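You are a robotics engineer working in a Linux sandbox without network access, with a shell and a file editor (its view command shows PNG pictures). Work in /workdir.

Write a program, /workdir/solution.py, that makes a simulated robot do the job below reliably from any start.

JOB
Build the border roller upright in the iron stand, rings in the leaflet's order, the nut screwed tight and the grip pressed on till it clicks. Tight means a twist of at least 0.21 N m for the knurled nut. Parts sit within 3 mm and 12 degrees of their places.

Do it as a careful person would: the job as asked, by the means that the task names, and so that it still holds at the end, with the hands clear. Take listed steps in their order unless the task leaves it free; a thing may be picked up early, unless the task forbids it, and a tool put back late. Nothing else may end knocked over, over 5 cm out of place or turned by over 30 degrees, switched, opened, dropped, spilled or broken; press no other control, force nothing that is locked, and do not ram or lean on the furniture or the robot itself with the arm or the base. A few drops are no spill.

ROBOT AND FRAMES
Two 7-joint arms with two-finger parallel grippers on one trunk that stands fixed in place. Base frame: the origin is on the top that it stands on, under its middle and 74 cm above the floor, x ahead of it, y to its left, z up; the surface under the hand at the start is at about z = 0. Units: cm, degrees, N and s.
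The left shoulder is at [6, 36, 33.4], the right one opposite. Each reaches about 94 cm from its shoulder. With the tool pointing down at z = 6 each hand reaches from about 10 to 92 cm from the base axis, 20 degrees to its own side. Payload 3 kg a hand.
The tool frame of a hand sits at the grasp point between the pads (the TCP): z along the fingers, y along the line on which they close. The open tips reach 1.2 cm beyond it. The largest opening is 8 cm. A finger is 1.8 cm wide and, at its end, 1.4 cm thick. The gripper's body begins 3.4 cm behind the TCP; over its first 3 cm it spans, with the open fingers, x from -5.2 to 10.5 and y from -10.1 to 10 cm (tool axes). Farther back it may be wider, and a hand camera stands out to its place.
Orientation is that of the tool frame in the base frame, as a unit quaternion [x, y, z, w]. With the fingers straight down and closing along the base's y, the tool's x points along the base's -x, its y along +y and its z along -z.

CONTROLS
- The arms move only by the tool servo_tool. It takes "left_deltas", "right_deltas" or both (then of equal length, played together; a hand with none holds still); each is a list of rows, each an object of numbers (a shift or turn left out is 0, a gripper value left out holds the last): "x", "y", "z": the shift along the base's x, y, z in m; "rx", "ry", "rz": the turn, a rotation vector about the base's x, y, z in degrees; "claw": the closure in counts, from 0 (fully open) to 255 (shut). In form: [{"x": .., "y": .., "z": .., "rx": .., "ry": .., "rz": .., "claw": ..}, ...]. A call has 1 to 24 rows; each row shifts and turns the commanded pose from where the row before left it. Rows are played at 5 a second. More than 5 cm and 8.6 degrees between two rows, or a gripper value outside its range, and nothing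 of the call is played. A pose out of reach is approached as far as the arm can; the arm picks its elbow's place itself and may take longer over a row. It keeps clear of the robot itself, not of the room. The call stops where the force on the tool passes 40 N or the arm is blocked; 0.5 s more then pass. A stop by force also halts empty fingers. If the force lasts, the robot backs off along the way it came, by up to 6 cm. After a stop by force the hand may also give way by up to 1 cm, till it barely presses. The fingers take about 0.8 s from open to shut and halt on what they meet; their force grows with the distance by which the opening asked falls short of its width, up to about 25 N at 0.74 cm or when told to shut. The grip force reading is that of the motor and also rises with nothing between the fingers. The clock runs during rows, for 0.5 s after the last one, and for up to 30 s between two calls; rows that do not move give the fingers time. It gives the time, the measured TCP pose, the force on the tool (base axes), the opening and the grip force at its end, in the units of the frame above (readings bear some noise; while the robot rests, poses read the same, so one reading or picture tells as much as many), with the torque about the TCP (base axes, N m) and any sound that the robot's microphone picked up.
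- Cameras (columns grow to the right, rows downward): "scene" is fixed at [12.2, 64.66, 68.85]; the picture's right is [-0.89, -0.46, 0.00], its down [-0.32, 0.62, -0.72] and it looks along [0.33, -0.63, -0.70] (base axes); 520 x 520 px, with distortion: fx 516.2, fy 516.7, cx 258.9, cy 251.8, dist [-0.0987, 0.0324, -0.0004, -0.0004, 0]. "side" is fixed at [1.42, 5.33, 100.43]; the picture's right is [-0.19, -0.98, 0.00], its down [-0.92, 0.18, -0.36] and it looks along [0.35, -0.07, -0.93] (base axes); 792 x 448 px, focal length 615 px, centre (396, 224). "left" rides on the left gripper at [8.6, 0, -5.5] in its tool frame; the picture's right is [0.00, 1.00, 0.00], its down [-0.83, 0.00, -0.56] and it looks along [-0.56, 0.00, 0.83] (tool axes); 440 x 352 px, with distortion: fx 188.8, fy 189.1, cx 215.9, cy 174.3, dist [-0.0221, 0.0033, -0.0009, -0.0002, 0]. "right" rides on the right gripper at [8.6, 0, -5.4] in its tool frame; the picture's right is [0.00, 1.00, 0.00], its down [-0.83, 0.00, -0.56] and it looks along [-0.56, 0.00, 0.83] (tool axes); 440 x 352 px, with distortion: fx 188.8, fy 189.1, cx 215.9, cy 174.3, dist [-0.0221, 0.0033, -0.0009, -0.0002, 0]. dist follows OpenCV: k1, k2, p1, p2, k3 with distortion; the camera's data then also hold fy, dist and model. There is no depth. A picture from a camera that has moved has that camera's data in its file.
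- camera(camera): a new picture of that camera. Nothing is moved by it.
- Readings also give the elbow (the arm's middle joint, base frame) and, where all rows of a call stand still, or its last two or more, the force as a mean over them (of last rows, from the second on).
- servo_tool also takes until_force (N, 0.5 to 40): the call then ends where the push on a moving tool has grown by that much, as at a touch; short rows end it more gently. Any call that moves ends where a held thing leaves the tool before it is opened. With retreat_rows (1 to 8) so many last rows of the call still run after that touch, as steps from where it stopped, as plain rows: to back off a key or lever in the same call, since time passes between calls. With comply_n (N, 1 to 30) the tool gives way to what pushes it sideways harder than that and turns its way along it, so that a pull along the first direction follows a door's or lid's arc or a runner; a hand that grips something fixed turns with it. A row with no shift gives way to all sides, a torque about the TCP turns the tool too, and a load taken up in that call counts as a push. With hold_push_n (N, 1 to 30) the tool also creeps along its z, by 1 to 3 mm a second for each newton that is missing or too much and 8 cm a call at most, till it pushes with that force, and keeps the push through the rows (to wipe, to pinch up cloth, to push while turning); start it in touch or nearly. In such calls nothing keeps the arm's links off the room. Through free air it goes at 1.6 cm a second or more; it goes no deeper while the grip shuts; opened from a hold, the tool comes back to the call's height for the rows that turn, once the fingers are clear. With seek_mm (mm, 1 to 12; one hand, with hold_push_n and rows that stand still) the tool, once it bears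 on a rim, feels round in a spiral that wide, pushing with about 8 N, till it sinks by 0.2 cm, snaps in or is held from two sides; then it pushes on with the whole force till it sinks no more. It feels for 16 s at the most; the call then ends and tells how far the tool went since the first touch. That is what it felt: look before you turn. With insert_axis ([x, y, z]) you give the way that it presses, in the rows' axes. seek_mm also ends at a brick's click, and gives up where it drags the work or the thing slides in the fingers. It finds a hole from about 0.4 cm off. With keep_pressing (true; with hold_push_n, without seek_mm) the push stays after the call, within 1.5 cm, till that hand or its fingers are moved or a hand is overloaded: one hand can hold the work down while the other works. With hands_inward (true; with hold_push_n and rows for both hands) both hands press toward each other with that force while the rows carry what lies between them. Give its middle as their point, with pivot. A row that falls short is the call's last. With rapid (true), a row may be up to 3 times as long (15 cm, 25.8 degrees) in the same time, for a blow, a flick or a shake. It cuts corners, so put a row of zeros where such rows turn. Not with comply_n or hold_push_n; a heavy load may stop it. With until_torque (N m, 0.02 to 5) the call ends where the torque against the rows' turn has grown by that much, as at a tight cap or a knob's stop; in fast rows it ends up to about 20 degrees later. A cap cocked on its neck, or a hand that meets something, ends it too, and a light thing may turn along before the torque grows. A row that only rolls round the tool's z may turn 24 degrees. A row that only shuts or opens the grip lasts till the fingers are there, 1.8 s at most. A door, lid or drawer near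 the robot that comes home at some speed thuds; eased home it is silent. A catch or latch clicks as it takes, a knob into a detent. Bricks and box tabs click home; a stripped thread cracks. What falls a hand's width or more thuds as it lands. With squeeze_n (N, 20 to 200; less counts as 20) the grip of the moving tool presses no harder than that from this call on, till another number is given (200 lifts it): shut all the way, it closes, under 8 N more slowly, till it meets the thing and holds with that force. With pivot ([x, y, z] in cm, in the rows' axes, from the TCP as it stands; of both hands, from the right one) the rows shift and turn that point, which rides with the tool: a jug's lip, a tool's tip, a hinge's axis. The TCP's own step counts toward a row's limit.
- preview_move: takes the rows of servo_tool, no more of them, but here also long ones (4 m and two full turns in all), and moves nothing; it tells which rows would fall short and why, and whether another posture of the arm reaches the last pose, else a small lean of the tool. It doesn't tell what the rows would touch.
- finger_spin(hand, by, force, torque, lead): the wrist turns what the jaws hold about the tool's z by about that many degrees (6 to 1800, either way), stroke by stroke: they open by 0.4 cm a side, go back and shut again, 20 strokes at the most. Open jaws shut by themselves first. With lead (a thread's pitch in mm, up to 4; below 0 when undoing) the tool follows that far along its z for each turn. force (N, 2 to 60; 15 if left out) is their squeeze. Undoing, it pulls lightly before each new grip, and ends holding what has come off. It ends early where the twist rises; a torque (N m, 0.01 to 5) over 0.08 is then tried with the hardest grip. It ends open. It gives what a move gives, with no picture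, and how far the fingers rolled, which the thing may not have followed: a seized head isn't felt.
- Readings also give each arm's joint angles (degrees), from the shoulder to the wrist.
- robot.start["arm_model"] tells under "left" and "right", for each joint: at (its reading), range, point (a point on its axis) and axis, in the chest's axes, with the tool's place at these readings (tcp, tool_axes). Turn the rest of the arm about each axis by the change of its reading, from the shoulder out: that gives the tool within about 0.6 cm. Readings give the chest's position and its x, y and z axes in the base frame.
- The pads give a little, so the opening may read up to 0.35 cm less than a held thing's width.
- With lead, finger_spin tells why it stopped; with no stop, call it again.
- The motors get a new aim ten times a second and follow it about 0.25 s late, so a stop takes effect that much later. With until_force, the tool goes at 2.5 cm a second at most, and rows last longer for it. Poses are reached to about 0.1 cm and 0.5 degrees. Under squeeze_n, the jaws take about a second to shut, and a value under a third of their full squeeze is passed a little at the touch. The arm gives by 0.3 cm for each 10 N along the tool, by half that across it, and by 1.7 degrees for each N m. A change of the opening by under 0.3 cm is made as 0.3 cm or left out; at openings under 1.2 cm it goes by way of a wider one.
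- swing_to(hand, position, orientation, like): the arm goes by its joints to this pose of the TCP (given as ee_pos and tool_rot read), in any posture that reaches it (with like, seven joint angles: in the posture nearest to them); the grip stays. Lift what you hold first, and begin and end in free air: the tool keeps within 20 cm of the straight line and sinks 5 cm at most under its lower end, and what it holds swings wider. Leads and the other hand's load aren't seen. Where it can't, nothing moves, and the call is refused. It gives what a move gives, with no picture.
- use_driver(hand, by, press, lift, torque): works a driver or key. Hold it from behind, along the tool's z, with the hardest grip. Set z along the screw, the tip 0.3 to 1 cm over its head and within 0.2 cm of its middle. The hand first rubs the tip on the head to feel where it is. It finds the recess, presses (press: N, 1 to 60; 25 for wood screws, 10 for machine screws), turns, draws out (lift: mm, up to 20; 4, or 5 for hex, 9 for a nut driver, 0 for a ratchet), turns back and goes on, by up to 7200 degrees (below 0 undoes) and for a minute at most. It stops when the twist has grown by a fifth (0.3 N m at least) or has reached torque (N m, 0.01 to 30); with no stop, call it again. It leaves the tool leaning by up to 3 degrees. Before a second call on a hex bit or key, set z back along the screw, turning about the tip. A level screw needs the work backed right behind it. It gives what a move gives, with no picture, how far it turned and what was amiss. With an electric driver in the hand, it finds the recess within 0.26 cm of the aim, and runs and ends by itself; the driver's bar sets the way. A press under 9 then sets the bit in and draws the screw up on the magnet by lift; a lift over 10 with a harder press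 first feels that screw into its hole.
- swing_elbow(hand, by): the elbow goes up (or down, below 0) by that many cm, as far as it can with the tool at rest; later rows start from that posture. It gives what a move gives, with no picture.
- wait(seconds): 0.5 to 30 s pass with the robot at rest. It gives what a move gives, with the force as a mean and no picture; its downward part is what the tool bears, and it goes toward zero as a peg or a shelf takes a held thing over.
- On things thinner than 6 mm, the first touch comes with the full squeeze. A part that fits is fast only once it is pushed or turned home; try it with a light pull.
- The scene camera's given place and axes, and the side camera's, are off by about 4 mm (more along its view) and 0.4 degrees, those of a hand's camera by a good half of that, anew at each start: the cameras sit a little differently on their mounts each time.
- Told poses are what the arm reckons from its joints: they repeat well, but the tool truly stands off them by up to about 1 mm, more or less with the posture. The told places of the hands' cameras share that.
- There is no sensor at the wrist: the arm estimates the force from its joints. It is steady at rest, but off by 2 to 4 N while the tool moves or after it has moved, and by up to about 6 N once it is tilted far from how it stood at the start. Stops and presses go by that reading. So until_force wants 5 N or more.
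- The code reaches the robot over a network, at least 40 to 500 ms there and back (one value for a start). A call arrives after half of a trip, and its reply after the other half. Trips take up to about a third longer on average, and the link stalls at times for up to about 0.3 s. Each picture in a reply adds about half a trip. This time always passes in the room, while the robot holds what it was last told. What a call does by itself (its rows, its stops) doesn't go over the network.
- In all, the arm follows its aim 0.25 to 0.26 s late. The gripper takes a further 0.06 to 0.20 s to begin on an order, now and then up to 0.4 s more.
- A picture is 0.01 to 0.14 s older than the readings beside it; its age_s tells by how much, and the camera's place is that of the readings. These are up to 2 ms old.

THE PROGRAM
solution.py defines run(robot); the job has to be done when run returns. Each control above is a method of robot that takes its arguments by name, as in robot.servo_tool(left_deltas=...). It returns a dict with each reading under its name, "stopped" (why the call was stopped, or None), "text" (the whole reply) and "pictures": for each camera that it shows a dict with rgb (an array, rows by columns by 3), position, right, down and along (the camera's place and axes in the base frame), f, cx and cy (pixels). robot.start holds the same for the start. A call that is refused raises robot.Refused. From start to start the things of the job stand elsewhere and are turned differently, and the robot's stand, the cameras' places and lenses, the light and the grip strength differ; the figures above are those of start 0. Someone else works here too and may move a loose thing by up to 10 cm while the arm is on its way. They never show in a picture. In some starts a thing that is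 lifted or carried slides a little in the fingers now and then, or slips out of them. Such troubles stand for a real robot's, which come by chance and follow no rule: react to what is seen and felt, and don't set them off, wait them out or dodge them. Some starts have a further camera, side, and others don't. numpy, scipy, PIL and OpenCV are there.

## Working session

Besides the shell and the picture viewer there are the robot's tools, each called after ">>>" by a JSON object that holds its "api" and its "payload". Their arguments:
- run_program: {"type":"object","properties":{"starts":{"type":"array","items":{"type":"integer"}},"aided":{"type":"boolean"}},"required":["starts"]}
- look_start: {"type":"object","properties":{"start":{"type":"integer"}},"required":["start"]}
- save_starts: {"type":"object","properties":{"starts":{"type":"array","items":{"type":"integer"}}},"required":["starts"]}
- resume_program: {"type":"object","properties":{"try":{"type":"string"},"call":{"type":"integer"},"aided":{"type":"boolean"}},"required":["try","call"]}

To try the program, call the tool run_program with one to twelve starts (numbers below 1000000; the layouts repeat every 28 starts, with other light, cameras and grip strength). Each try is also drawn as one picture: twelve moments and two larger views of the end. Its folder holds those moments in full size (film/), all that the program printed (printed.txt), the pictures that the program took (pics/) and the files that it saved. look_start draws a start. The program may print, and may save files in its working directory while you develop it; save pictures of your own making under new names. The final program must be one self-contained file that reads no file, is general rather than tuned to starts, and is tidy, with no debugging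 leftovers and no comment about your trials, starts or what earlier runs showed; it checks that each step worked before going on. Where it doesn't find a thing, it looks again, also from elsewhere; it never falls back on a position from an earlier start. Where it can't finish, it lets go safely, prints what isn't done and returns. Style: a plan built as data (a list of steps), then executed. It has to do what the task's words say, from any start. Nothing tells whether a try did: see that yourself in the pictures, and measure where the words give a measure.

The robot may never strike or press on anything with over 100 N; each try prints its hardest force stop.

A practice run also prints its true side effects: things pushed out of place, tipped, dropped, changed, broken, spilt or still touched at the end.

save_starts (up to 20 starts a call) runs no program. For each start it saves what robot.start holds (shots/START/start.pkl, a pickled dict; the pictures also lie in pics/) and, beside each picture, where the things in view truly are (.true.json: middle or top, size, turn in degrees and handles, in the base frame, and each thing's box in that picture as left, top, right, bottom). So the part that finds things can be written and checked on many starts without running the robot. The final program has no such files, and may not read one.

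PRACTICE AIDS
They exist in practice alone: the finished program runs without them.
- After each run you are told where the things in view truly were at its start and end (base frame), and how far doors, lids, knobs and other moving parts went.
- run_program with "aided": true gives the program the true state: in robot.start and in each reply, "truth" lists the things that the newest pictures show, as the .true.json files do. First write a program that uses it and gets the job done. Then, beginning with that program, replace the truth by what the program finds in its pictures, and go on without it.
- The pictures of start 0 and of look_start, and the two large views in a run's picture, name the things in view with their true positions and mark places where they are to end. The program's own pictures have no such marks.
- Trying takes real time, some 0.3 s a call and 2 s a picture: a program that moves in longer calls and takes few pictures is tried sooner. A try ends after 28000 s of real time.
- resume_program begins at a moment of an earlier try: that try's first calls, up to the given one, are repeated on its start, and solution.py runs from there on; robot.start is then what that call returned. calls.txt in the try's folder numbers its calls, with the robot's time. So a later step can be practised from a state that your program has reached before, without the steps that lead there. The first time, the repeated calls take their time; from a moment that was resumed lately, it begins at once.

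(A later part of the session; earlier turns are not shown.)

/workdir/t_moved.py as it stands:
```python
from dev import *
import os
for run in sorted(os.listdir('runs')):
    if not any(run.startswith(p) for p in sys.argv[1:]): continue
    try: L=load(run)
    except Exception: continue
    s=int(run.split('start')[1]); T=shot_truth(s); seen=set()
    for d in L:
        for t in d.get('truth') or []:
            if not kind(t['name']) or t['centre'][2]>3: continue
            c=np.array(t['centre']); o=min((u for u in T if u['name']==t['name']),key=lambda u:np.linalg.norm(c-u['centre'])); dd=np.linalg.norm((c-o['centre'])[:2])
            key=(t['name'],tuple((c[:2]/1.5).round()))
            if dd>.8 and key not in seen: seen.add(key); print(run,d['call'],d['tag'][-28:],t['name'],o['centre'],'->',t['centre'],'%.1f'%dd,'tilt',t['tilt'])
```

>>> {"api": "run_program", "payload": {"starts": [141,147,148,150,155,156,158,159,163,166,142,146], "aided": true}}

```text
start 141: the program ran to its end; ended at 987 s after 405 calls; force stops 0; side effects: none; picture: runs/029_start141/film.png
truly, at the start (base frame, cm): iron stand middle [37.0, -12.0, 2.5], turned -90.0 degrees; roller spindle middle [47.5, 13.0, 2.2], turned -97.0 degrees; metal flange middle [41.6, 1.7, 1.0], turned -101.0 degrees; bar ring middle [41.9, -32.5, 1.2], turned -97.0 degrees; wooden spacer middle [9.7, 8.7, 0.4], turned -41.0 degrees; dot ring middle [31.2, 24.3, 1.2], turned 144.0 degrees; wooden spacer middle [49.0, -2.0, 1.0], turned 6.0 degrees; leaf ring middle [26.6, -21.6, 1.2], turned 17.0 degrees; wooden spacer middle [28.3, -31.5, 1.0], turned 83.0 degrees; diamond ring middle [27.4, 10.9, 1.2], turned -163.0 degrees; wooden spacer middle [49.2, -15.9, 1.0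], turned -68.0 degrees; cross ring middle [25.6, -40.4, 1.2], turned -41.0 degrees; metal flange middle [31.3, -49.5, 1.0], turned -17.0 degrees; knurled nut middle [40.5, -22.3, 1.1], turned 32.0 degrees; wooden grip middle [50.1, -41.0, 1.9], turned -88.0 degrees; border roller leaflet middle [65.2, -9.3, 13.3], turned -90.0 degrees
truly, at the end (base frame, cm): iron stand middle [37.0, -12.0, 2.5], turned -90.0 degrees; roller spindle middle [37.0, -12.0, 12.1], turned -91.0 degrees; metal flange middle [37.0, -12.0, 9.6], turned -110.0 degrees; bar ring middle [37.0, -12.0, 10.6], turned -92.0 degrees; wooden spacer middle [37.0, -11.9, 15.6], turned -63.0 degrees; dot ring middle [37.0, -12.0, 12.6], turned 178.0 degrees; wooden spacer middle [37.0, -12.0, 11.6], turned 4.0 degrees; leaf ring middle [37.0, -12.0, 14.6], turned 90.0 degrees; wooden spacer middle [36.9, -12.0, 13.6], turned 81.0 degrees; diamond ring middle [37.0, -12.0, 16.6], turned 177.0 degrees; wooden spacer middle [37.0, -12.0, 17.6], turned -31.0 degrees; cross ring middle [37.0, -12.0, 18.6], turned -2.0 degrees; metal flange middle [37.0, -12.0, 19.6], turned -19.0 degrees; knurled nut middle [37.0, -12.0, 20.5], turned -62.0 degrees; wooden grip middle [37.0, -12.0, 23.9], turned -80.0 degrees; yellow t-shirt middle [25.3, 48.9, 3.2], its own corners (two of the hem, then the upper outer ends) [[17.4, 48.5, 0.1], [24.6, 49.4, 0.1], [30.2, 39.1, 0.1], [19.8, 56.6, 0.1]], the middle of its top edge [33.6, 46.7, 0.5], 20% lying open
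[43] The leaflet's order of rings: blue, red, green, yellow, purple
[405] The border roller is built.
calls 405 pictures 91 clock 987 cpu 64 real 1579

start 147: the program ran to its end; ended at 976 s after 437 calls; force stops 0; side effects: none; picture: runs/029_start147/film.png
truly, at the start (base frame, cm): iron stand middle [37.0, -2.0, 2.5], turned -90.0 degrees; roller spindle middle [47.5, 23.0, 2.2], turned -96.0 degrees; metal flange middle [37.5, 20.5, 1.0], turned -90.0 degrees; bar ring middle [42.2, -23.6, 1.2], turned 3.0 degrees; wooden spacer middle [21.1, 30.8, 0.8], turned -145.0 degrees; dot ring middle [35.3, 34.7, 1.2], turned -17.0 degrees; wooden spacer middle [46.6, 0.6, 1.0], turned -10.0 degrees; leaf ring middle [27.5, -8.9, 1.2], turned -176.0 degrees; wooden spacer middle [45.0, -32.5, 1.0], turned 134.0 degrees; diamond ring middle [25.0, 12.6, 1.2], turned 70.0 degrees; wooden spacer middle [37.3, -11.6, 1.0], turned 73.0 degrees; cross ring middle [30.1, -23.1, 1.2], turned 99.0 degrees; metal flange middle [20.5, -28.8, 0.8], turned -148.0 degrees; knurled nut middle [50.5, -19.4, 1.1], turned 89.0 degrees; wooden grip middle [30.4, -38.7, 1.9], turned 152.0 degrees; border roller leaflet middle [64.1, -2.9, 13.3], turned -88.0 degrees
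truly, at the end (base frame, cm): iron stand middle [37.0, -2.0, 2.5], turned -90.0 degrees; roller spindle middle [37.0, -2.0, 12.1], turned -92.0 degrees; metal flange middle [37.0, -2.0, 9.6], turned -91.0 degrees; bar ring middle [37.0, -2.0, 10.6], turned -1.0 degrees; wooden spacer middle [37.0, -2.0, 17.6], turned -145.0 degrees; dot ring middle [37.0, -2.0, 12.6], turned -2.0 degrees; wooden spacer middle [36.9, -2.0, 13.6], turned 29.0 degrees; leaf ring middle [37.0, -2.0, 14.6], turned 178.0 degrees; wooden spacer middle [36.9, -2.0, 11.6], turned 128.0 degrees; diamond ring middle [37.0, -2.0, 16.6], turned 88.0 degrees; wooden spacer middle [37.0, -2.0, 15.6], turned 12.0 degrees; cross ring middle [37.0, -2.0, 18.6], turned 88.0 degrees; metal flange middle [37.0, -2.0, 19.6], turned -44.0 degrees; knurled nut middle [37.0, -2.0, 20.5], turned 45.0 degrees; wooden grip middle [37.0, -2.0, 23.9], turned -81.0 degrees; address label middle [28.5, -61.5, 7.5], turned -90.0 degrees
[44] The leaflet's order of rings: blue, red, green, yellow, purple
[437] The border roller is built.
calls 437 pictures 94 clock 976 cpu 66 real 1651

start 148: the program ran to its end; ended at 1201 s after 488 calls; force stops 0; side effects: none; picture: runs/029_start148/film.png
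truly, at the start (base frame, cm): iron stand middle [40.3, -14.1, 2.5], turned 8.0 degrees; roller spindle middle [47.5, 13.0, 2.2], turned -115.0 degrees; metal flange middle [40.8, 8.1, 1.0], turned 88.0 degrees; bar ring middle [38.0, -33.5, 1.2], turned -82.0 degrees; wooden spacer middle [13.7, 0.3, 0.4], turned -20.0 degrees; dot ring middle [28.8, 20.3, 1.2], turned -68.0 degrees; wooden spacer middle [41.6, 1.7, 1.0], turned 151.0 degrees; leaf ring middle [14.4, -14.8, 0.6], turned 80.0 degrees; wooden spacer middle [47.8, -42.2, 1.0], turned -39.0 degrees; diamond ring middle [22.9, 7.4, 1.2], turned -86.0 degrees; wooden spacer middle [46.6, -29.8, 1.0], turned -109.0 degrees; cross ring middle [22.5, -43.0, 1.2], turned 44.0 degrees; metal flange middle [41.2, -40.5, 1.0], turned -90.0 degrees; knurled nut middle [46.9, -23.4, 1.1], turned 105.0 degrees; wooden grip middle [33.9, -46.0, 1.9], turned -78.0 degrees; border roller leaflet middle [64.3, -12.7, 13.3], turned -91.0 degrees
truly, at the end (base frame, cm): iron stand middle [40.2, -14.2, 2.5], turned 7.0 degrees; roller spindle middle [40.1, -14.2, 12.1], turned -82.0 degrees; metal flange middle [40.0, -14.2, 19.6], turned 75.0 degrees; bar ring middle [40.2, -14.2, 10.6], turned -82.0 degrees; wooden spacer middle [40.0, -14.2, 17.6], turned -113.0 degrees; dot ring middle [40.2, -14.2, 12.6], turned -82.0 degrees; wooden spacer middle [40.1, -14.2, 15.6], turned 139.0 degrees; leaf ring middle [40.1, -14.2, 14.6], turned 98.0 degrees; wooden spacer middle [40.1, -14.2, 13.6], turned -28.0 degrees; diamond ring middle [40.1, -14.2, 16.6], turned -82.0 degrees; wooden spacer middle [40.1, -14.1, 11.6], turned -102.0 degrees; cross ring middle [40.1, -14.2, 18.6], turned 96.0 degrees; metal flange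 middle [40.0, -14.1, 9.6], turned -101.0 degrees; knurled nut middle [40.1, -14.2, 20.5], turned 65.0 degrees; wooden grip middle [40.1, -14.2, 23.9], turned -14.0 degrees; yellow t-shirt middle [25.3, 48.9, 3.2], its own corners (two of the hem, then the upper outer ends) [[17.4, 48.5, 0.1], [24.6, 49.4, 0.1], [30.2, 39.1, 0.1], [19.8, 56.6, 0.1]], the middle of its top edge [33.7, 46.7, 0.5], 20% lying open
[42] The leaflet's order of rings: blue, red, green, yellow, purple
[413] Trying to set the grip on the stud: the grip is no longer where it was seen.
[434] Trying to set the grip on the stud: the grip is no longer where it was seen.
[488] The border roller is built.
calls 488 pictures 110 clock 1201 cpu 67 real 2138

start 150: the program ran to its end; ended at 1008 s after 424 calls; force stops 0; side effects: none; picture: runs/029_start150/film.png
truly, at the start (base frame, cm): iron stand middle [45.1, -10.9, 2.5], turned -8.0 degrees; roller spindle middle [47.5, 13.0, 2.2], turned -132.0 degrees; metal flange middle [37.5, 10.5, 1.0], turned -90.0 degrees; bar ring middle [44.8, -29.3, 1.2], turned -14.0 degrees; wooden spacer middle [24.0, 8.1, 1.0], turned 119.0 degrees; dot ring middle [22.3, 21.2, 1.2], turned 116.0 degrees; wooden spacer middle [41.6, 4.8, 1.0], turned 9.0 degrees; leaf ring middle [26.6, -12.0, 1.2], turned 169.0 degrees; wooden spacer middle [36.4, -50.9, 1.0], turned -94.0 degrees; diamond ring middle [29.0, 0.0, 1.2], turned -55.0 degrees; wooden spacer middle [38.0, -25.0, 1.0], turned -90.0 degrees; cross ring middle [25.0, -43.4, 1.2], turned 36.0 degrees; metal flange middle [27.2, -35.4, 1.0], turned -6.0 degrees; knurled nut middle [45.8, -21.4, 1.1], turned 88.0 degrees; wooden grip middle [47.6, -47.5, 1.9], turned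 -16.0 degrees; border roller leaflet middle [64.3, -15.6, 13.3], turned -90.0 degrees
truly, at the end (base frame, cm): iron stand middle [45.0, -11.0, 2.5], turned -9.0 degrees; roller spindle middle [45.0, -11.0, 12.1], turned -100.0 degrees; metal flange middle [44.9, -11.0, 9.6], turned -84.0 degrees; bar ring middle [45.0, -11.0, 10.6], turned -9.0 degrees; wooden spacer middle [45.0, -11.0, 15.6], turned 121.0 degrees; dot ring middle [45.0, -11.0, 12.6], turned 80.0 degrees; wooden spacer middle [45.0, -11.0, 13.6], turned 11.0 degrees; leaf ring middle [45.0, -11.0, 14.6], turned 171.0 degrees; wooden spacer middle [45.0, -11.0, 17.6], turned -92.0 degrees; diamond ring middle [45.0, -11.0, 16.6], turned -10.0 degrees; wooden spacer middle [45.0, -11.0, 11.6], turned -89.0 degrees; cross ring middle [45.0, -11.0, 18.6], turned 80.0 degrees; metal flange middle [45.0, -11.0, 19.6], turned -5.0 degrees; knurled nut middle [45.0, -11.0, 20.5], turned 22.0 degrees; wooden grip middle [45.0, -11.0, 23.9], turned -85.0 degrees; yellow t-shirt middle [25.3, 48.9, 3.2], its own corners (two of the hem, then the upper outer ends) [[17.4, 48.5, 0.1], [24.6, 49.4, 0.1], [30.2, 39.1, 0.1], [19.8, 56.6, 0.1]], the middle of its top edge [33.6, 46.7, 0.5], 20% lying open
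[41] The leaflet's order of rings: blue, red, green, yellow, purple
[377] Trying to set the grip on the stud: the grip is no longer where it was seen.
[424] The border roller is built.
calls 424 pictures 97 clock 1008 cpu 62 real 1710

start 155: the program ran to its end; ended at 1183 s after 453 calls; force stops 0; side effects: none; picture: runs/029_start155/film.png
truly, at the start (base frame, cm): iron stand middle [37.0, -2.0, 2.5], turned -90.0 degrees; roller spindle middle [47.5, 23.0, 2.2], turned -98.0 degrees; metal flange middle [47.0, 8.9, 1.0], turned -91.0 degrees; bar ring middle [49.0, -18.0, 1.2], turned 130.0 degrees; wooden spacer middle [23.1, 24.6, 1.0], turned -89.0 degrees; dot ring middle [33.8, 25.8, 1.2], turned -47.0 degrees; wooden spacer middle [49.8, 1.6, 1.0], turned -172.0 degrees; leaf ring middle [23.4, -4.6, 1.2], turned 90.0 degrees; wooden spacer middle [23.0, -20.8, 1.0], turned 94.0 degrees; diamond ring middle [23.1, 12.2, 1.2], turned 15.0 degrees; wooden spacer middle [38.1, -11.6, 1.0], turned 0.0 degrees; cross ring middle [26.5, -40.9, 1.2], turned 162.0 degrees; metal flange middle [49.4, -35.8, 1.0], turned 45.0 degrees; knurled nut middle [48.8, -9.7, 1.1], turned 103.0 degrees; wooden grip middle [31.1, -30.0, 1.9], turned 99.0 degrees; border roller leaflet middle [64.1, -4.6, 13.3], turned -91.0 degrees
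truly, at the end (base frame, cm): iron stand middle [37.0, -2.0, 2.5], turned -90.0 degrees; roller spindle middle [37.0, -2.0, 12.1], turned -90.0 degrees; metal flange middle [37.1, -2.0, 19.6], turned -92.0 degrees; bar ring middle [37.0, -2.0, 10.6], turned 180.0 degrees; wooden spacer middle [37.0, -2.0, 15.6], turned -94.0 degrees; dot ring middle [37.0, -2.1, 12.6], turned 1.0 degrees; wooden spacer middle [37.0, -2.1, 11.6], turned -166.0 degrees; leaf ring middle [37.0, -2.0, 14.6], turned 90.0 degrees; wooden spacer middle [37.0, -2.0, 17.6], turned 94.0 degrees; diamond ring middle [37.0, -2.0, 16.6], turned 0.0 degrees; wooden spacer middle [37.1, -2.1, 13.6], turned -20.0 degrees; cross ring middle [37.0, -2.0, 18.6], turned 179.0 degrees; metal flange middle [37.0, -2.1, 9.6], turned 47.0 degrees; knurled nut middle [37.0, -2.0, 20.5], turned 51.0 degrees; wooden grip middle [37.0, -2.0, 23.9], turned 82.0 degrees; address label middle [28.5, -61.5, 7.5], turned -90.0 degrees
[43] The leaflet's order of rings: blue, red, green, yellow, purple
[352] Trying to set the nut on the stud: the nut is no longer where it was seen.
[453] The border roller is built.
calls 453 pictures 101 clock 1182 cpu 70 real 1963

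start 156: the program ran to its end; ended at 1199 s after 547 calls; force stops 0; side effects: none; picture: runs/029_start156/film.png
truly, at the start (base frame, cm): iron stand middle [36.8, 4.7, 2.5], turned -89.0 degrees; roller spindle middle [47.1, 29.8, 2.2], turned -99.0 degrees; metal flange middle [36.5, 19.9, 1.0], turned -66.0 degrees; bar ring middle [38.0, -16.7, 1.2], turned -81.0 degrees; wooden spacer middle [32.8, 43.5, 1.0], turned -134.0 degrees; dot ring middle [30.5, 33.2, 1.2], turned -170.0 degrees; wooden spacer middle [46.3, 10.5, 1.0], turned -131.0 degrees; leaf ring middle [36.1, -6.6, 1.2], turned 96.0 degrees; wooden spacer middle [21.7, -31.8, 0.9], turned 116.0 degrees; diamond ring middle [17.0, 15.5, 0.6], turned 148.0 degrees; wooden spacer middle [49.6, -11.9, 1.0], turned 119.0 degrees; cross ring middle [24.1, -13.1, 1.2], turned -49.0 degrees; metal flange middle [46.5, -26.7, 1.0], turned 156.0 degrees; knurled nut middle [48.9, -4.4, 1.1], turned 128.0 degrees; wooden grip middle [56.8, -26.2, 1.3], turned 2.0 degrees; border roller leaflet middle [64.2, 2.5, 13.3], turned -90.0 degrees
truly, at the end (base frame, cm): iron stand middle [36.8, 4.7, 2.5], turned -90.0 degrees; roller spindle middle [36.8, 4.8, 12.1], turned 91.0 degrees; metal flange middle [36.8, 4.8, 9.6], turned -71.0 degrees; bar ring middle [36.8, 4.7, 10.6], turned -90.0 degrees; wooden spacer middle [36.8, 4.7, 13.6], turned -146.0 degrees; dot ring middle [36.8, 4.7, 12.6], turned -178.0 degrees; wooden spacer middle [36.8, 4.8, 15.6], turned -144.0 degrees; leaf ring middle [36.8, 4.7, 14.6], turned 91.0 degrees; wooden spacer middle [36.8, 4.7, 17.6], turned 109.0 degrees; diamond ring middle [36.8, 4.7, 16.6], turned -178.0 degrees; wooden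 spacer middle [36.7, 4.7, 11.6], turned 150.0 degrees; cross ring middle [36.8, 4.7, 18.6], turned -89.0 degrees; metal flange middle [36.7, 4.7, 19.6], turned 167.0 degrees; knurled nut middle [36.8, 4.8, 20.5], turned 111.0 degrees; wooden grip middle [36.8, 4.8, 23.9], turned -149.0 degrees; address label middle [28.5, -56.5, 7.5], turned -90.0 degrees
[44] The leaflet's order of rings: blue, red, green, yellow, purple
[218] Trying to thread spacer 3: the spacer is no longer where it was seen.
[404] Trying to set the grip on the stud: the right hand fell short on its way (stopped in row 8 (right hand): the held thing left the tool; the commanded pose is now the measured one).
[547] The border roller is built.
calls 547 pictures 145 clock 1199 cpu 89 real 1926

start 158: the program ran to its end; ended at 1262 s after 522 calls; force stops 0; side effects: none; picture: runs/029_start158/film.png
truly, at the start (base frame, cm): iron stand middle [37.2, -2.6, 2.5], turned -90.0 degrees; roller spindle middle [47.5, 22.5, 2.2], turned -97.0 degrees; metal flange middle [37.5, 20.0, 1.0], turned -90.0 degrees; bar ring middle [41.1, -15.2, 1.2], turned -50.0 degrees; wooden spacer middle [29.2, 35.3, 1.0], turned -163.0 degrees; dot ring middle [21.6, 23.3, 1.1], turned 115.0 degrees; wooden spacer middle [50.2, 0.9, 1.0], turned -75.0 degrees; leaf ring middle [14.6, 7.6, 0.6], turned -39.0 degrees; wooden spacer middle [29.2, -33.4, 1.0], turned 120.0 degrees; diamond ring middle [24.1, 16.1, 1.2], turned -178.0 degrees; wooden spacer middle [46.9, -23.2, 1.0], turned 133.0 degrees; cross ring middle [27.2, -40.8, 1.2], turned 151.0 degrees; metal flange middle [41.9, -30.3, 1.0], turned -176.0 degrees; knurled nut middle [49.4, -13.7, 1.1], turned 136.0 degrees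; wooden grip middle [36.5, -41.2, 1.9], turned 126.0 degrees; border roller leaflet middle [64.8, -2.1, 13.3], turned -89.0 degrees
truly, at the end (base frame, cm): iron stand middle [37.2, -2.6, 2.5], turned -90.0 degrees; roller spindle middle [37.1, -2.6, 12.1], turned -90.0 degrees; metal flange middle [37.2, -2.7, 9.6], turned -90.0 degrees; bar ring middle [37.1, -2.6, 10.6], turned -89.0 degrees; wooden spacer middle [37.2, -2.6, 15.6], turned -163.0 degrees; dot ring middle [37.1, -2.6, 12.6], turned 179.0 degrees; wooden spacer middle [37.2, -2.6, 13.6], turned -75.0 degrees; leaf ring middle [37.2, -2.6, 14.6], turned 0.0 degrees; wooden spacer middle [37.2, -2.6, 17.6], turned 120.0 degrees; diamond ring middle [37.1, -2.6, 16.6], turned -179.0 degrees; wooden spacer middle [37.1, -2.6, 11.6], turned 133.0 degrees; cross ring middle [37.1, -2.6, 18.6], turned -180.0 degrees; metal flange middle [37.1, -2.6, 19.6], turned 179.0 degrees; knurled nut middle [37.1, -2.6, 20.5], turned 91.0 degrees; wooden grip middle [37.1, -2.6, 23.9], turned -91.0 degrees; address label middle [28.5, -61.5, 7.5], turned -90.0 degrees
[44] The leaflet's order of rings: blue, red, green, yellow, purple
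[214] Trying to thread ring 3: the green ring is no longer where it was seen.
[355] Trying to thread the upper flange: the right hand fell short on its way (stopped in row 3 (right hand): the held thing left the tool; the commanded pose is now the measured one).
[452] Trying to set the grip on the stud: the grip is no longer where it was seen.
[522] The border roller is built.
calls 522 pictures 120 clock 1262 cpu 79 real 1937

start 159: the program ran to its end; ended at 1075 s after 448 calls; force stops 0; side effects: none; picture: runs/029_start159/film.png
truly, at the start (base frame, cm): iron stand middle [37.0, -2.0, 2.5], turned -90.0 degrees; roller spindle middle [47.5, 23.0, 2.2], turned -98.0 degrees; metal flange middle [37.5, 20.5, 1.0], turned -90.0 degrees; bar ring middle [43.8, -13.3, 1.2], turned 0.0 degrees; wooden spacer middle [10.8, 16.7, 0.4], turned 44.0 degrees; dot ring middle [30.6, 33.5, 1.2], turned -170.0 degrees; wooden spacer middle [40.3, 12.6, 1.0], turned -33.0 degrees; leaf ring middle [24.4, -5.1, 1.2], turned 52.0 degrees; wooden spacer middle [30.3, -31.6, 1.0], turned 117.0 degrees; diamond ring middle [23.8, 12.5, 1.2], turned -158.0 degrees; wooden spacer middle [46.4, -1.5, 1.0], turned 66.0 degrees; cross ring middle [33.9, -39.0, 1.2], turned -167.0 degrees; metal flange middle [21.8, -21.2, 1.0], turned -69.0 degrees; knurled nut middle [50.7, -13.2, 1.1], turned 71.0 degrees; wooden grip middle [53.5, -29.0, 1.5], turned 41.0 degrees; border roller leaflet middle [64.2, -2.0, 13.3], turned -90.0 degrees
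truly, at the end (base frame, cm): iron stand middle [37.0, -2.0, 2.5], turned -90.0 degrees; roller spindle middle [37.0, -2.0, 12.1], turned -91.0 degrees; metal flange middle [37.0, -2.1, 9.6], turned -92.0 degrees; bar ring middle [37.0, -2.0, 10.6], turned 0.0 degrees; wooden spacer middle [37.0, -2.0, 17.6], turned 43.0 degrees; dot ring middle [37.0, -2.0, 12.6], turned 179.0 degrees; wooden spacer middle [36.9, -2.1, 13.6], turned -24.0 degrees; leaf ring middle [37.0, -2.0, 14.6], turned -3.0 degrees; wooden spacer middle [37.0, -2.0, 15.6], turned 116.0 degrees; diamond ring middle [37.0, -2.0, 16.6], turned 179.0 degrees; wooden spacer middle [37.0, -2.1, 11.6], turned 65.0 degrees; cross ring middle [37.0, -2.0, 18.6], turned 179.0 degrees; metal flange middle [36.9, -2.0, 19.6], turned -95.0 degrees; knurled nut middle [37.0, -2.0, 20.5], turned 27.0 degrees; wooden grip middle [37.0, -2.0, 23.9], turned -80.0 degrees; address label middle [28.5, -61.5, 7.5], turned -90.0 degrees
[43] The leaflet's order of rings: blue, red, green, yellow, purple
[448] The border roller is built.
calls 448 pictures 94 clock 1075 cpu 69 real 1790

start 163: the program ran to its end; ended at 942 s after 421 calls; force stops 0; side effects: none; picture: runs/029_start163/film.png
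truly, at the start (base frame, cm): iron stand middle [42.4, 6.7, 2.5], turned -2.0 degrees; roller spindle middle [42.5, 28.0, 2.2], turned -140.0 degrees; metal flange middle [34.9, -4.6, 1.0], turned -91.0 degrees; bar ring middle [43.3, -18.0, 1.2], turned 136.0 degrees; wooden spacer middle [29.9, 40.1, 1.0], turned 86.0 degrees; dot ring middle [28.2, 20.9, 1.2], turned 66.0 degrees; wooden spacer middle [40.3, -10.6, 1.0], turned -63.0 degrees; leaf ring middle [15.2, 2.2, 1.0], turned 75.0 degrees; wooden spacer middle [19.6, -11.3, 1.0], turned -5.0 degrees; diamond ring middle [11.5, 15.9, 0.6], turned -173.0 degrees; wooden spacer middle [32.2, 1.4, 1.0], turned 105.0 degrees; cross ring middle [44.9, -26.6, 1.2], turned -129.0 degrees; metal flange middle [15.9, -19.5, 0.8], turned 29.0 degrees; knurled nut middle [44.3, -3.5, 1.1], turned -129.0 degrees; wooden grip middle [37.5, -33.7, 1.9], turned 156.0 degrees; border roller leaflet middle [59.2, 3.0, 13.3], turned -90.0 degrees
truly, at the end (base frame, cm): iron stand middle [42.4, 6.7, 2.5], turned -2.0 degrees; roller spindle middle [42.4, 6.7, 12.1], turned -2.0 degrees; metal flange middle [42.4, 6.7, 9.6], turned -103.0 degrees; bar ring middle [42.4, 6.7, 10.6], turned 178.0 degrees; wooden spacer middle [42.4, 6.7, 17.6], turned 73.0 degrees; dot ring middle [42.4, 6.7, 12.6], turned 89.0 degrees; wooden spacer middle [42.4, 6.8, 11.6], turned -63.0 degrees; leaf ring middle [42.4, 6.7, 14.6], turned -3.0 degrees; wooden spacer middle [42.3, 6.7, 15.6], turned -18.0 degrees; diamond ring middle [42.4, 6.7, 16.6], turned 178.0 degrees; wooden spacer middle [42.4, 6.8, 13.6], turned 93.0 degrees; cross ring middle [42.4, 6.7, 18.6], turned -94.0 degrees; metal flange middle [42.4, 6.8, 19.6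], turned -3.0 degrees; knurled nut middle [42.4, 6.7, 20.5], turned -164.0 degrees; wooden grip middle [42.4, 6.7, 23.9], turned -92.0 degrees; address label middle [23.5, -56.5, 7.5], turned -90.0 degrees
[39] The leaflet's order of rings: blue, red, green, yellow, purple
[421] The border roller is built.
calls 421 pictures 90 clock 942 cpu 65 real 1708

start 166: the program ran to its end; ended at 973 s after 414 calls; force stops 0; side effects: none; picture: runs/029_start166/film.png
truly, at the start (base frame, cm): iron stand middle [36.9, 0.1, 2.5], turned -28.0 degrees; roller spindle middle [47.5, 23.0, 2.2], turned -98.0 degrees; metal flange middle [41.1, 11.9, 1.0], turned 146.0 degrees; bar ring middle [46.6, -21.8, 1.2], turned -29.0 degrees; wooden spacer middle [26.3, 24.7, 1.0], turned -64.0 degrees; dot ring middle [25.0, 35.0, 1.2], turned -92.0 degrees; wooden spacer middle [50.7, 8.1, 1.0], turned 47.0 degrees; leaf ring middle [19.3, 1.8, 0.6], turned -90.0 degrees; wooden spacer middle [46.6, -30.4, 1.0], turned -55.0 degrees; diamond ring middle [32.3, 32.8, 1.2], turned 6.0 degrees; wooden spacer middle [38.7, -11.6, 1.0], turned 96.0 degrees; cross ring middle [29.8, -41.4, 1.2], turned -178.0 degrees; metal flange middle [40.0, -33.9, 1.0], turned -179.0 degrees; knurled nut middle [44.4, -14.0, 1.1], turned -6.0 degrees; wooden grip middle [35.5, -16.5, 1.9], turned -7.0 degrees; border roller leaflet middle [64.2, -2.0, 13.3], turned -90.0 degrees
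truly, at the end (base frame, cm): iron stand middle [36.8, 0.1, 2.5], turned -28.0 degrees; roller spindle middle [36.8, 0.1, 12.1], turned 62.0 degrees; metal flange middle [36.8, 0.1, 19.6], turned 125.0 degrees; bar ring middle [36.8, 0.1, 10.6], turned -30.0 degrees; wooden spacer middle [36.9, 0.1, 15.6], turned -59.0 degrees; dot ring middle [36.8, 0.1, 12.6], turned -30.0 degrees; wooden spacer middle [36.8, 0.1, 17.6], turned 25.0 degrees; leaf ring middle [36.8, 0.1, 14.6], turned 61.0 degrees; wooden spacer middle [36.8, 0.2, 11.6], turned -55.0 degrees; diamond ring middle [36.8, 0.1, 16.6], turned -30.0 degrees; wooden spacer middle [36.7, 0.1, 13.6], turned 36.0 degrees; cross ring middle [36.8, 0.1, 18.6], turned 148.0 degrees; metal flange middle [36.7, 0.2, 9.6], turned -179.0 degrees; knurled nut middle [36.8, 0.1, 20.5], turned -25.0 degrees; wooden grip middle [36.8, 0.1, 23.9], turned -67.0 degrees; address label middle [28.5, -61.5, 7.5], turned -90.0 degrees
[43] The leaflet's order of rings: blue, red, green, yellow, purple
[414] The border roller is built.
calls 414 pictures 91 clock 973 cpu 63 real 1689

start 142: the program ran to its end; ended at 1235 s after 516 calls; force stops 0; side effects: none; picture: runs/029_start142/film.png
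truly, at the start (base frame, cm): iron stand middle [31.6, -10.0, 2.5], turned -115.0 degrees; roller spindle middle [42.5, 18.0, 2.2], turned -100.0 degrees; metal flange middle [36.6, 13.3, 1.0], turned -172.0 degrees; bar ring middle [39.9, -28.4, 1.2], turned -60.0 degrees; wooden spacer middle [8.1, 24.2, 0.4], turned -117.0 degrees; dot ring middle [30.9, 26.1, 1.2], turned -122.0 degrees; wooden spacer middle [43.2, -1.4, 1.0], turned -73.0 degrees; leaf ring middle [12.7, -7.6, 0.6], turned 167.0 degrees; wooden spacer middle [17.2, -28.9, 1.0], turned 104.0 degrees; diamond ring middle [9.7, 10.9, 0.6], turned -32.0 degrees; wooden spacer middle [36.8, -21.3, 1.0], turned 21.0 degrees; cross ring middle [20.1, -44.4, 1.2], turned -19.0 degrees; metal flange middle [31.8, -46.3, 1.0], turned 44.0 degrees; knurled nut middle [44.6, -8.2, 1.1], turned 78.0 degrees; wooden grip middle [38.0, -43.2, 1.9], turned -155.0 degrees; border roller leaflet middle [59.2, -7.0, 13.3], turned -90.0 degrees
truly, at the end (base frame, cm): iron stand middle [31.4, -10.0, 2.5], turned -117.0 degrees; roller spindle middle [31.4, -10.0, 12.1], turned -117.0 degrees; metal flange middle [31.4, -10.0, 9.6], turned -170.0 degrees; bar ring middle [31.4, -10.0, 10.6], turned -28.0 degrees; wooden spacer middle [31.4, -10.1, 17.6], turned -95.0 degrees; dot ring middle [31.4, -10.0, 12.6], turned -117.0 degrees; wooden spacer middle [31.3, -10.0, 13.6], turned -71.0 degrees; leaf ring middle [31.4, -10.0, 14.6], turned 153.0 degrees; wooden spacer middle [31.3, -10.0, 15.6], turned 107.0 degrees; diamond ring middle [31.4, -10.0, 16.6], turned -27.0 degrees; wooden spacer middle [31.3, -10.0, 11.6], turned 3.0 degrees; cross ring middle [31.4, -10.0, 18.6], turned -28.0 degrees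; metal flange middle [31.3, -10.0, 19.6], turned 38.0 degrees; knurled nut middle [31.4, -10.0, 20.5], turned -10.0 degrees; wooden grip middle [31.4, -10.0, 23.9], turned -45.0 degrees; address label middle [23.5, -66.5, 7.5], turned -90.0 degrees
[41] The leaflet's order of rings: blue, red, green, yellow, purple
[74] Trying to thread the lower flange: the flange is no longer where it was seen.
[365] Trying to thread the upper flange: the right hand fell short on its way (stopped in row 7 (right hand): the held thing left the tool; the commanded pose is now the measured one).
[474] Trying to set the grip on the stud: the right hand fell short on its way (stopped in row 20 (right hand): the held thing left the tool; the commanded pose is now the measured one).
[516] The border roller is built.
calls 516 pictures 112 clock 1234 cpu 84 real 1914

start 146: the program ran to its end; ended at 1028 s after 434 calls; force stops 0; side effects: none; picture: runs/029_start146/film.png
truly, at the start (base frame, cm): iron stand middle [37.0, -2.0, 2.5], turned -90.0 degrees; roller spindle middle [47.5, 23.0, 2.2], turned -99.0 degrees; metal flange middle [48.1, 2.9, 1.0], turned -24.0 degrees; bar ring middle [39.1, -15.5, 1.2], turned 154.0 degrees; wooden spacer middle [20.6, 30.2, 0.7], turned -28.0 degrees; dot ring middle [32.1, 23.9, 1.2], turned 111.0 degrees; wooden spacer middle [40.7, 7.9, 1.0], turned -155.0 degrees; leaf ring middle [19.9, 8.4, 0.9], turned 144.0 degrees; wooden spacer middle [36.9, -34.4, 1.0], turned 114.0 degrees; diamond ring middle [29.0, 10.0, 1.2], turned -55.0 degrees; wooden spacer middle [46.8, -20.7, 1.0], turned -6.0 degrees; cross ring middle [26.2, -40.8, 1.2], turned 113.0 degrees; metal flange middle [43.8, -36.3, 1.0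], turned -22.0 degrees; knurled nut middle [45.9, -10.4, 1.1], turned -113.0 degrees; wooden grip middle [38.4, -28.9, 1.9], turned -1.0 degrees; border roller leaflet middle [64.4, -8.6, 13.3], turned -90.0 degrees
truly, at the end (base frame, cm): iron stand middle [37.0, -2.0, 2.5], turned -90.0 degrees; roller spindle middle [37.0, -2.0, 12.1], turned -92.0 degrees; metal flange middle [37.0, -2.0, 19.6], turned -19.0 degrees; bar ring middle [36.9, -2.0, 10.6], turned 179.0 degrees; wooden spacer middle [36.9, -2.1, 17.6], turned -114.0 degrees; dot ring middle [37.0, -2.0, 12.6], turned 88.0 degrees; wooden spacer middle [37.0, -2.0, 13.6], turned -116.0 degrees; leaf ring middle [37.0, -2.0, 14.6], turned -3.0 degrees; wooden spacer middle [37.0, -2.0, 15.6], turned -168.0 degrees; diamond ring middle [36.9, -2.0, 16.6], turned -1.0 degrees; wooden spacer middle [36.9, -2.0, 11.6], turned -11.0 degrees; cross ring middle [36.9, -2.0, 18.6], turned 88.0 degrees; metal flange middle [37.0, -1.9, 9.6], turned 16.0 degrees; knurled nut middle [37.0, -2.0, 20.5], turned -132.0 degrees; wooden grip middle [37.0, -2.0, 23.9], turned 77.0 degrees; address label middle [28.5, -61.5, 7.5], turned -90.0 degrees
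[44] The leaflet's order of rings: blue, red, green, yellow, purple
[316] Trying to thread the upper flange: the flange is no longer where it was seen.
[434] The border roller is built.
calls 434 pictures 99 clock 1028 cpu 67 real 1726
```

```bash
cd /workdir; python t_moved.py 029 | cut -c1-200; for s in 148 150 158; do echo "== $s"; awk '/STEP set the grip/{f=1} f' runs/029_start$s/notes.txt | cut -c1-210 | head -34; done
```

```text
029_start142 74 ead/fetch/pick_up/reach_part metal flange [36.6, 13.3, 1.0] -> [34.7, 18.0, 1.0] 5.1 tilt 0
029_start142 242 ead/fetch/pick_up/reach_part wooden spacer [17.2, -28.9, 1.0] -> [24.9, -31.3, 1.0] 8.1 tilt 0
029_start142 300 ead/fetch/pick_up/reach_part wooden spacer [8.1, 24.2, 0.4] -> [9.6, 21.7, 0.4] 2.9 tilt 0
029_start142 335 ead/fetch/pick_up/reach_part cross ring [20.1, -44.4, 1.2] -> [28.9, -33.3, 1.2] 14.2 tilt 0
029_start142 369 find_parts/look_over metal flange [31.8, -46.3, 1.0] -> [35.3, -25.9, 1.0] 20.7 tilt 0
029_start142 478 find_parts/look_over wooden grip [38.0, -43.2, 1.9] -> [39.7, -22.6, 1.9] 20.7 tilt 90
029_start146 316 ead/fetch/pick_up/reach_part metal flange [48.1, 2.9, 1.0] -> [47.2, 9.3, 1.0] 6.5 tilt 0
029_start147 63 dle/fetch/pick_up/reach_part wooden spacer [45.0, -32.5, 1.0] -> [35.7, -32.1, 1.0] 9.3 tilt 0
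029_start147 288 ead/fetch/pick_up/reach_part wooden spacer [21.0, 30.8, 0.8] -> [26.1, 28.0, 1.0] 5.8 tilt 0
029_start148 434 rip/fetch/pick_up/reach_part wooden grip [33.9, -46.0, 1.9] -> [33.2, -38.0, 1.9] 8.0 tilt 90
029_start155 63 dle/fetch/pick_up/reach_part wooden spacer [38.1, -11.6, 1.0] -> [37.9, -22.0, 1.0] 10.4 tilt 0
029_start155 352 ead/fetch/pick_up/reach_part knurled nut [48.8, -9.7, 1.1] -> [42.4, -13.8, 1.1] 7.6 tilt 0
029_start156 218 ead/fetch/pick_up/reach_part wooden spacer [46.3, 10.5, 1.0] -> [46.7, 16.3, 1.0] 5.8 tilt 0
029_start156 408 find_parts/look_over wooden grip [56.8, -26.2, 1.3] -> [57.6, -21.2, 1.3] 5.1 tilt 90
029_start158 65 dle/fetch/pick_up/reach_part wooden spacer [29.2, -33.4, 1.0] -> [34.2, -22.8, 1.0] 11.7 tilt 0
029_start158 214 ead/fetch/pick_up/reach_part leaf ring [14.6, 7.6, 0.6] -> [16.5, 16.8, 0.6] 9.4 tilt 0
029_start158 359 find_parts/look_over metal flange [41.9, -30.3, 1.0] -> [42.2, -27.6, 1.0] 2.7 tilt 0
029_start158 487 rip/fetch/pick_up/reach_part wooden grip [36.5, -41.2, 1.9] -> [33.9, -40.0, 1.9] 2.9 tilt 90
029_start159 60 dle/fetch/pick_up/reach_part wooden spacer [30.3, -31.6, 1.0] -> [42.0, -26.0, 1.0] 13.0 tilt 0
== 148
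STEP set the grip on the stud call 404 clock 1054 cpu 58 real 1957
  grasp grip [ 33.86 -45.84   1.9 ] merit 0.4 room 3.6 left (0, 30, 0.0, 2.5) 
  judge grip 0.40
  loose grip [ 33.7 -46.1   1.9] tilt 90 err [0.2 0.  0. ] yaw -168.0 tilt 90
  judge grip 0.32
PRINT Trying to set the grip on the stud: the grip is no longer where it was seen.
  stand True [ 40.31 -14.16   0.6 ] 8.0 ['0.01', '0.66', '0.61', '0.66', '0.47', '0.66'] err [0.11 0.04 0.  ] yaw 7.0 tilt 0
  parts 1 of 1 [('grip', 0.64)] stand [ 40.31 -14.16   0.6 ]
  grasp grip [ 33.45 -45.98   1.9 ] merit -0.4 room 4.4 right (180, 22, 0.0, 2.5) MAKESHIFT
  judge grip 0.02
PRINT Trying to set the grip on the stud: the grip is no longer where it was seen.
  stand True [ 40.31 -14.16   0.6 ] 8.0 ['0.65', '0.44', '0.67', '0.04', '0.67', '0.60'] err [0.11 0.04 0.  ] yaw 7.0 tilt 0
  parts 1 of 1 [('grip', 0.63)] stand [ 40.31 -14.16   0.6 ]
  grasp grip [ 33.29 -37.87   1.9 ] merit 1.9 room 3.3 right (0, 15, 0.0, 2.5) 
  judge grip 0.51
  loose grip [ 33.17 -37.89   1.9 ] tilt 90 err [-0.03  0.11  0.  ] yaw -50.0 tilt 90
  judge grip 0.52
  loose grip [ 33.17 -37.91   1.9 ] tilt 90 err [-0.03  0.09  0.  ] yaw -50.0 tilt 90
  fit_held score 0.65
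  held [ 3.65 -0.05  1.54] [-0.96  0.   -0.26] tilt 0.5 yaw 108 err [-0.06  0.28 -0.01] yaw -14.0 tilt 1
  fit_held score 0.67
  held [ 3.71 -0.03  1.5 ] [-0.96 -0.   -0.27] tilt 0.9 yaw 108 err [-0.05  0.2  -0.07] yaw -14.0 tilt 1
  fit_held score 0.68
  held [3.68 0.   1.49] [-0.96 -0.01 -0.28] tilt 1.2 yaw 108 err [-0.06  0.18 -0.03] yaw -14.0 tilt 1
  fit_tower score 0.64 tilt 0.3
  tower [ 40.13 -14.3    1.6 ] err [ 0.03 -0.1   0.  ] yaw -82.0 tilt 0
  fit_held score 0.68
  held [3.68 0.   1.49] [-0.96 -0.01 -0.28] tilt 0.1 yaw 108 err [-0.01  0.13  0.05] yaw -14.0 tilt 0
   [471] mount_grip/put_on_stud/feel/play []   [] stopped in row 5 (right hand): touch's lin [3.1, 0.7, 2.0]
  fit_held score 0.68
  held [3.68 0.   1.49] [-0.96 -0.01 -0.28] tilt 0.0 yaw 108 err [-0.02  0.08 -0.01] yaw -14.0 tilt 0
   [478] mount_grip/put_on_stud/feel/play []   [] stopped in row 12 (right hand): touch's li [1.5, -0.3, 4.5]
  lowered to 19.65 of 19.20 [1.5, -0.3, 4.5]
   [481] mount_grip/press_till_click/press_down ['heard: snap']   []  [0.1, 0.2, 16.6]
== 150
STEP set the grip on the stud call 372 clock 915 cpu 57 real 1582
  grasp grip [ 47.51 -47.72   1.9 ] merit -0.3 room 4.4 right (180, 0, 0.0, 2.5) MAKESHIFT
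  judge grip 0.65
  loose grip [ 47.46 -47.31   1.9 ] tilt 90 err [-0.14 -0.01  0.  ] yaw 74.0 tilt 90
  judge grip 0.25
PRINT Trying to set the grip on the stud: the grip is no longer where it was seen.
  stand True [ 45.09 -10.93   0.6 ] 82.1 ['0.69', '0.56', '0.69', '0.88', '0.70', '0.81'] err [0.09 0.07 0.  ] yaw -9.0 tilt 0
  parts 1 of 1 [('grip', 0.57)] stand [ 45.09 -10.93   0.6 ]
  grasp grip [ 47.51 -47.35   1.9 ] merit 1.4 room 4.4 right (0, 15, 0.0, 2.5) 
  judge grip 0.62
  loose grip [ 47.59 -47.34   1.9 ] tilt 90 err [-0.01 -0.04  0.  ] yaw 74.0 tilt 90
  judge grip 0.65
  loose grip [ 47.61 -47.34   1.9 ] tilt 90 err [ 0.01 -0.04  0.  ] yaw 74.0 tilt 90
  fit_held score 0.79
  held [ 3.46 -0.08  1.31] [-0.96  0.   -0.26] tilt 0.3 yaw 82 err [ 0.08  0.06 -0.11] yaw -85.0 tilt 0
  fit_held score 0.79
  held [ 3.45 -0.05  1.32] [-0.96 -0.   -0.26] tilt 0.4 yaw 82 err [ 0.07  0.08 -0.1 ] yaw -85.0 tilt 0
  fit_tower score 0.68 tilt 0.2
  tower [ 45.01 -11.1    1.6 ] err [ 0.01 -0.1   0.  ] yaw -100.0 tilt 0
  fit_held score 0.79
  held [ 3.45 -0.05  1.32] [-0.96 -0.   -0.26] tilt 0.2 yaw 82 err [ 0.09  0.04 -0.08] yaw -85.0 tilt 1
   [414] mount_grip/put_on_stud/feel/play []   [] stopped in row 13 (right hand): touch's li [0.8, -2.2, 2.3]
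  lowered to 19.59 of 19.20 [0.8, -2.2, 2.3]
   [417] mount_grip/press_till_click/press_down ['heard: snap']   []  [-1.2, -2.7, 18.0]
  seat grip 0.15 score 0.55 err [ 0.01 -0.1   0.05] yaw -85.0 tilt 0
STEP press the grip on till it clicks call 422 clock 1003 cpu 62 real 1706
STEP take the hands clear call 422 clock 1003 cpu 62 real 1706
PRINT The border roller is built.
== 158
STEP set the grip on the stud call 446 clock 1118 cpu 72 real 1756
  grasp grip [ 36.98 -41.01   1.9 ] merit 1.6 room 2.4 right (0, 15, 0.0, 2.5) 
  judge grip 0.42
  loose grip [ 37.04 -40.95   1.9 ] tilt 90 err [0.34 0.15 0.  ] yaw 37.0 tilt 90
  judge grip 0.34
PRINT Trying to set the grip on the stud: the grip is no longer where it was seen.
  stand True [37.27 -2.55  0.6 ] 0.3 ['0.73', '0.62', '0.75', '0.72', '0.65', '0.78'] err [0.07 0.05 0.  ] yaw -90.0 tilt 0
  parts 1 of 1 [('grip', 0.63)] stand [37.27 -2.55  0.6 ]
  grasp grip [ 36.79 -41.13   1.9 ] merit -0.6 room 4.3 right (90, 22, 0.0, 5.6) MAKESHIFT
  judge grip 0.56
  loose grip [ 36.72 -41.15   1.9 ] tilt 90 err [ 0.02 -0.05  0.  ] yaw 37.0 tilt 90
  judge grip 0.54
  loose grip [ 36.7  -41.16   1.9 ] tilt 90 err [ 0.   -0.06  0.  ] yaw 37.0 tilt 90
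  grasp grip [ 33.95 -39.98   1.9 ] merit 1.7 room 2.8 right (0, 15, 0.0, 2.5) 
  fit_held score 0.66
  held [-0.14  2.78  0.33] [-0.01 -1.   -0.01] tilt 89.9 yaw 15 err [ 0.05  0.07 -0.04] yaw 36.0 tilt 90
   [482] mount_grip/fetch/lay_down/feel/play []   [] stopped in row 18 (right hand): touch's li [-3.5, -0.2, 2.0]
  grasp grip [ 33.95 -39.98   1.9 ] merit 1.7 room 2.8 right (0, 15, 0.0, 2.5) 
  judge grip 0.61
  loose grip [ 33.92 -40.     1.9 ] tilt 90 err [0.02 0.   0.  ] yaw 35.0 tilt 90
  judge grip 0.61
  loose grip [ 33.93 -40.     1.9 ] tilt 90 err [ 0.03 -0.    0.  ] yaw 35.0 tilt 90
  fit_held score 0.76
  held [3.71 0.01 1.32] [-0.97 -0.   -0.26] tilt 0.1 yaw 100 err [ 0.04 -0.02  0.02] yaw -91.0 tilt 0
  fit_held score 0.74
  held [3.72 0.02 1.32] [-0.97 -0.   -0.26] tilt 0.3 yaw 100 err [ 0.03 -0.02  0.  ] yaw -91.0 tilt 0
  fit_tower score 0.72 tilt 0.3
  tower [37.18 -2.84  1.6 ] err [ 0.08 -0.24  0.  ] yaw -89.0 tilt 0
  fit_held score 0.73
  held [4.02 0.01 1.38] [-0.97  0.   -0.24] tilt 1.3 yaw 100 err [ 0.01 -0.02  0.01] yaw -91.0 tilt 0
   [505] mount_grip/put_on_stud/feel/play []   [] stopped in row 5 (right hand): touch's lin [-3.1, 0.0, 2.9]
  fit_held score 0.73
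  held [4.02 0.01 1.38] [-0.97  0.   -0.24] tilt 0.2 yaw 100 err [0.04 0.01 0.  ] yaw -91.0 tilt 1
   [512] mount_grip/put_on_stud/feel/play []   [] stopped in row 12 (right hand): touch's li [-4.1, -0.7, 3.8]
```

```bash
cd /workdir && for d in runs/029_*; do echo "== $d"; grep -h "tighten_nut/spin \|snap\|click" $d/notes.txt | grep -v STEP | sed 's/tighten_nut.//; s/heard: //' | cut -c1-230; done
```

```text
== runs/029_start141
   [363] spin [] 29.0 2 [-90.0, -91.0, -19.0] the twist at the wrist rose to the torque asked for [-0.6, 0.1, 1.0]
   [366] spin [] 34.0 2 [-90.0, -91.0, -62.0] the twist at the wrist rose to the torque asked for [-0.3, -0.1, -0.1]
   [398] mount_grip/press_till_click/press_down ['snap']   []  [0.4, 0.1, 4.3]
== runs/029_start142
   [452] spin [] 18.0 2 [-116.0, -115.0, 10.0] the twist at the wrist rose to the torque asked for [-2.3, 0.2, -0.6]
   [454] spin [] 241.0 6 [-117.0, -117.0, -11.0] the twist at the wrist rose to the torque asked for [-1.7, 0.8, -0.7]
   [456] spin [] 18.0 2 [-117.0, -118.0, -11.0] the twist at the wrist rose to the torque asked for [-0.3, 0.7, 0.1]
   [509] mount_grip/press_till_click/press_down ['snap']   []  [-0.4, 2.3, 11.4]
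== runs/029_start146
   [392] spin [] 40.0 2 [-90.0, -90.0, -111.0] the twist at the wrist rose to the torque asked for [0.9, -1.4, 1.2]
   [396] spin [] 9.0 2 [-90.0, -92.0, -132.0] the twist at the wrist rose to the torque asked for [1.1, -2.9, -0.7]
   [427] mount_grip/put_on_stud/feel/play ['snap']   [] stopped in row 12 (left hand): touch's lin [-2.9, -2.0, -5.0]
== runs/029_start147
   [398] spin [] 90.0 2 [-90.0, -90.0, 72.0] the twist at the wrist rose to the torque asked for [0.8, 0.9, -2.4]
   [402] spin [] 24.0 2 [-90.0, -92.0, 45.0] the twist at the wrist rose to the torque asked for [-1.5, -0.5, -1.7]
   [430] mount_grip/press_till_click/press_down ['snap']   []  [1.8, 0.5, 16.8]
== runs/029_start148
   [397] spin [] 465.0 10 [8.0, -82.0, 107.0] the twist at the wrist rose to the torque asked for [0.0, -1.7, 0.6]
   [399] spin [] 452.0 8 [7.0, -82.0, 65.0] the twist at the wrist rose to the torque asked for [1.0, -0.1, 0.6]
   [481] mount_grip/press_till_click/press_down ['snap']   []  [0.1, 0.2, 16.6]
== runs/029_start150
   [362] spin [] 11.0 2 [-8.0, -97.0, 59.0] the twist at the wrist rose to the torque asked for [1.5, 0.7, 0.3]
   [367] spin [] 7.0 2 [-9.0, -100.0, 22.0] the twist at the wrist rose to the torque asked for [1.5, 0.1, 0.2]
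   [417] mount_grip/press_till_click/press_down ['snap']   []  [-1.2, -2.7, 18.0]
== runs/029_start155
   [409] spin [] 57.0 2 [-90.0, -91.0, 88.0] the twist at the wrist rose to the torque asked for [2.3, -1.5, -1.0]
   [414] spin [] 276.0 6 [-90.0, -90.0, 51.0] the twist at the wrist rose to the torque asked for [5.0, -0.4, 0.8]
   [447] mount_grip/press_till_click/press_down ['snap']   []  [0.8, 1.3, 15.9]
== runs/029_start156
   [388] spin [] 49.0 2 [-90.0, 89.0, 129.0] the twist at the wrist rose to the torque asked for [-0.6, -0.1, 0.0]
   [391] spin [] 8.0 2 [-90.0, 91.0, 111.0] the twist at the wrist rose to the torque asked for [0.3, 1.5, -0.6]
   [540] mount_grip/press_till_click/press_down ['snap']   []  [-4.6, -0.4, 13.5]
== runs/029_start158
   [435] spin [] 131.0 4 [-90.0, -91.0, 112.0] the twist at the wrist rose to the torque asked for [-1.2, 0.8, 1.0]
   [441] spin [] 43.0 2 [-90.0, -89.0, 91.0] the twist at the wrist rose to the torque asked for [-2.2, -1.4, 1.1]
   [515] mount_grip/press_till_click/press_down ['snap']   []  [-2.6, -0.5, 14.5]
== runs/029_start159
   [394] spin [] 29.0 2 [-90.0, -90.0, 53.0] the twist at the wrist rose to the torque asked for [-0.3, -0.4, -1.0]
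   [397] spin [] 30.0 2 [-90.0, -90.0, 27.0] the twist at the wrist rose to the torque asked for [0.6, 0.7, 0.2]
   [445] press_grip_home/press_till_click/press_down ['snap']   []  [0.0, 0.0, 11.5]
== runs/029_start163
   [370] spin [] 106.0 3 [-2.0, -2.0, -161.0] the twist at the wrist rose to the torque asked for [0.0, 0.9, 1.4]
   [374] spin [] 81.0 4 [-2.0, -2.0, -164.0] the twist at the wrist rose to the torque asked for [0.1, -0.2, 0.5]
   [419] press_grip_home/press_till_click/press_down ['snap']   []  [-1.0, 0.0, 23.3]
== runs/029_start166
   [374] spin [] 37.0 2 [-28.0, 62.0, -11.0] the twist at the wrist rose to the torque asked for [-0.5, -1.3, 1.9]
   [377] spin [] 30.0 2 [-28.0, 62.0, -25.0] the twist at the wrist rose to the torque asked for [-1.5, 1.2, 1.8]
   [407] mount_grip/press_till_click/press_down ['snap']   []  [-1.0, 0.4, 15.3]
```

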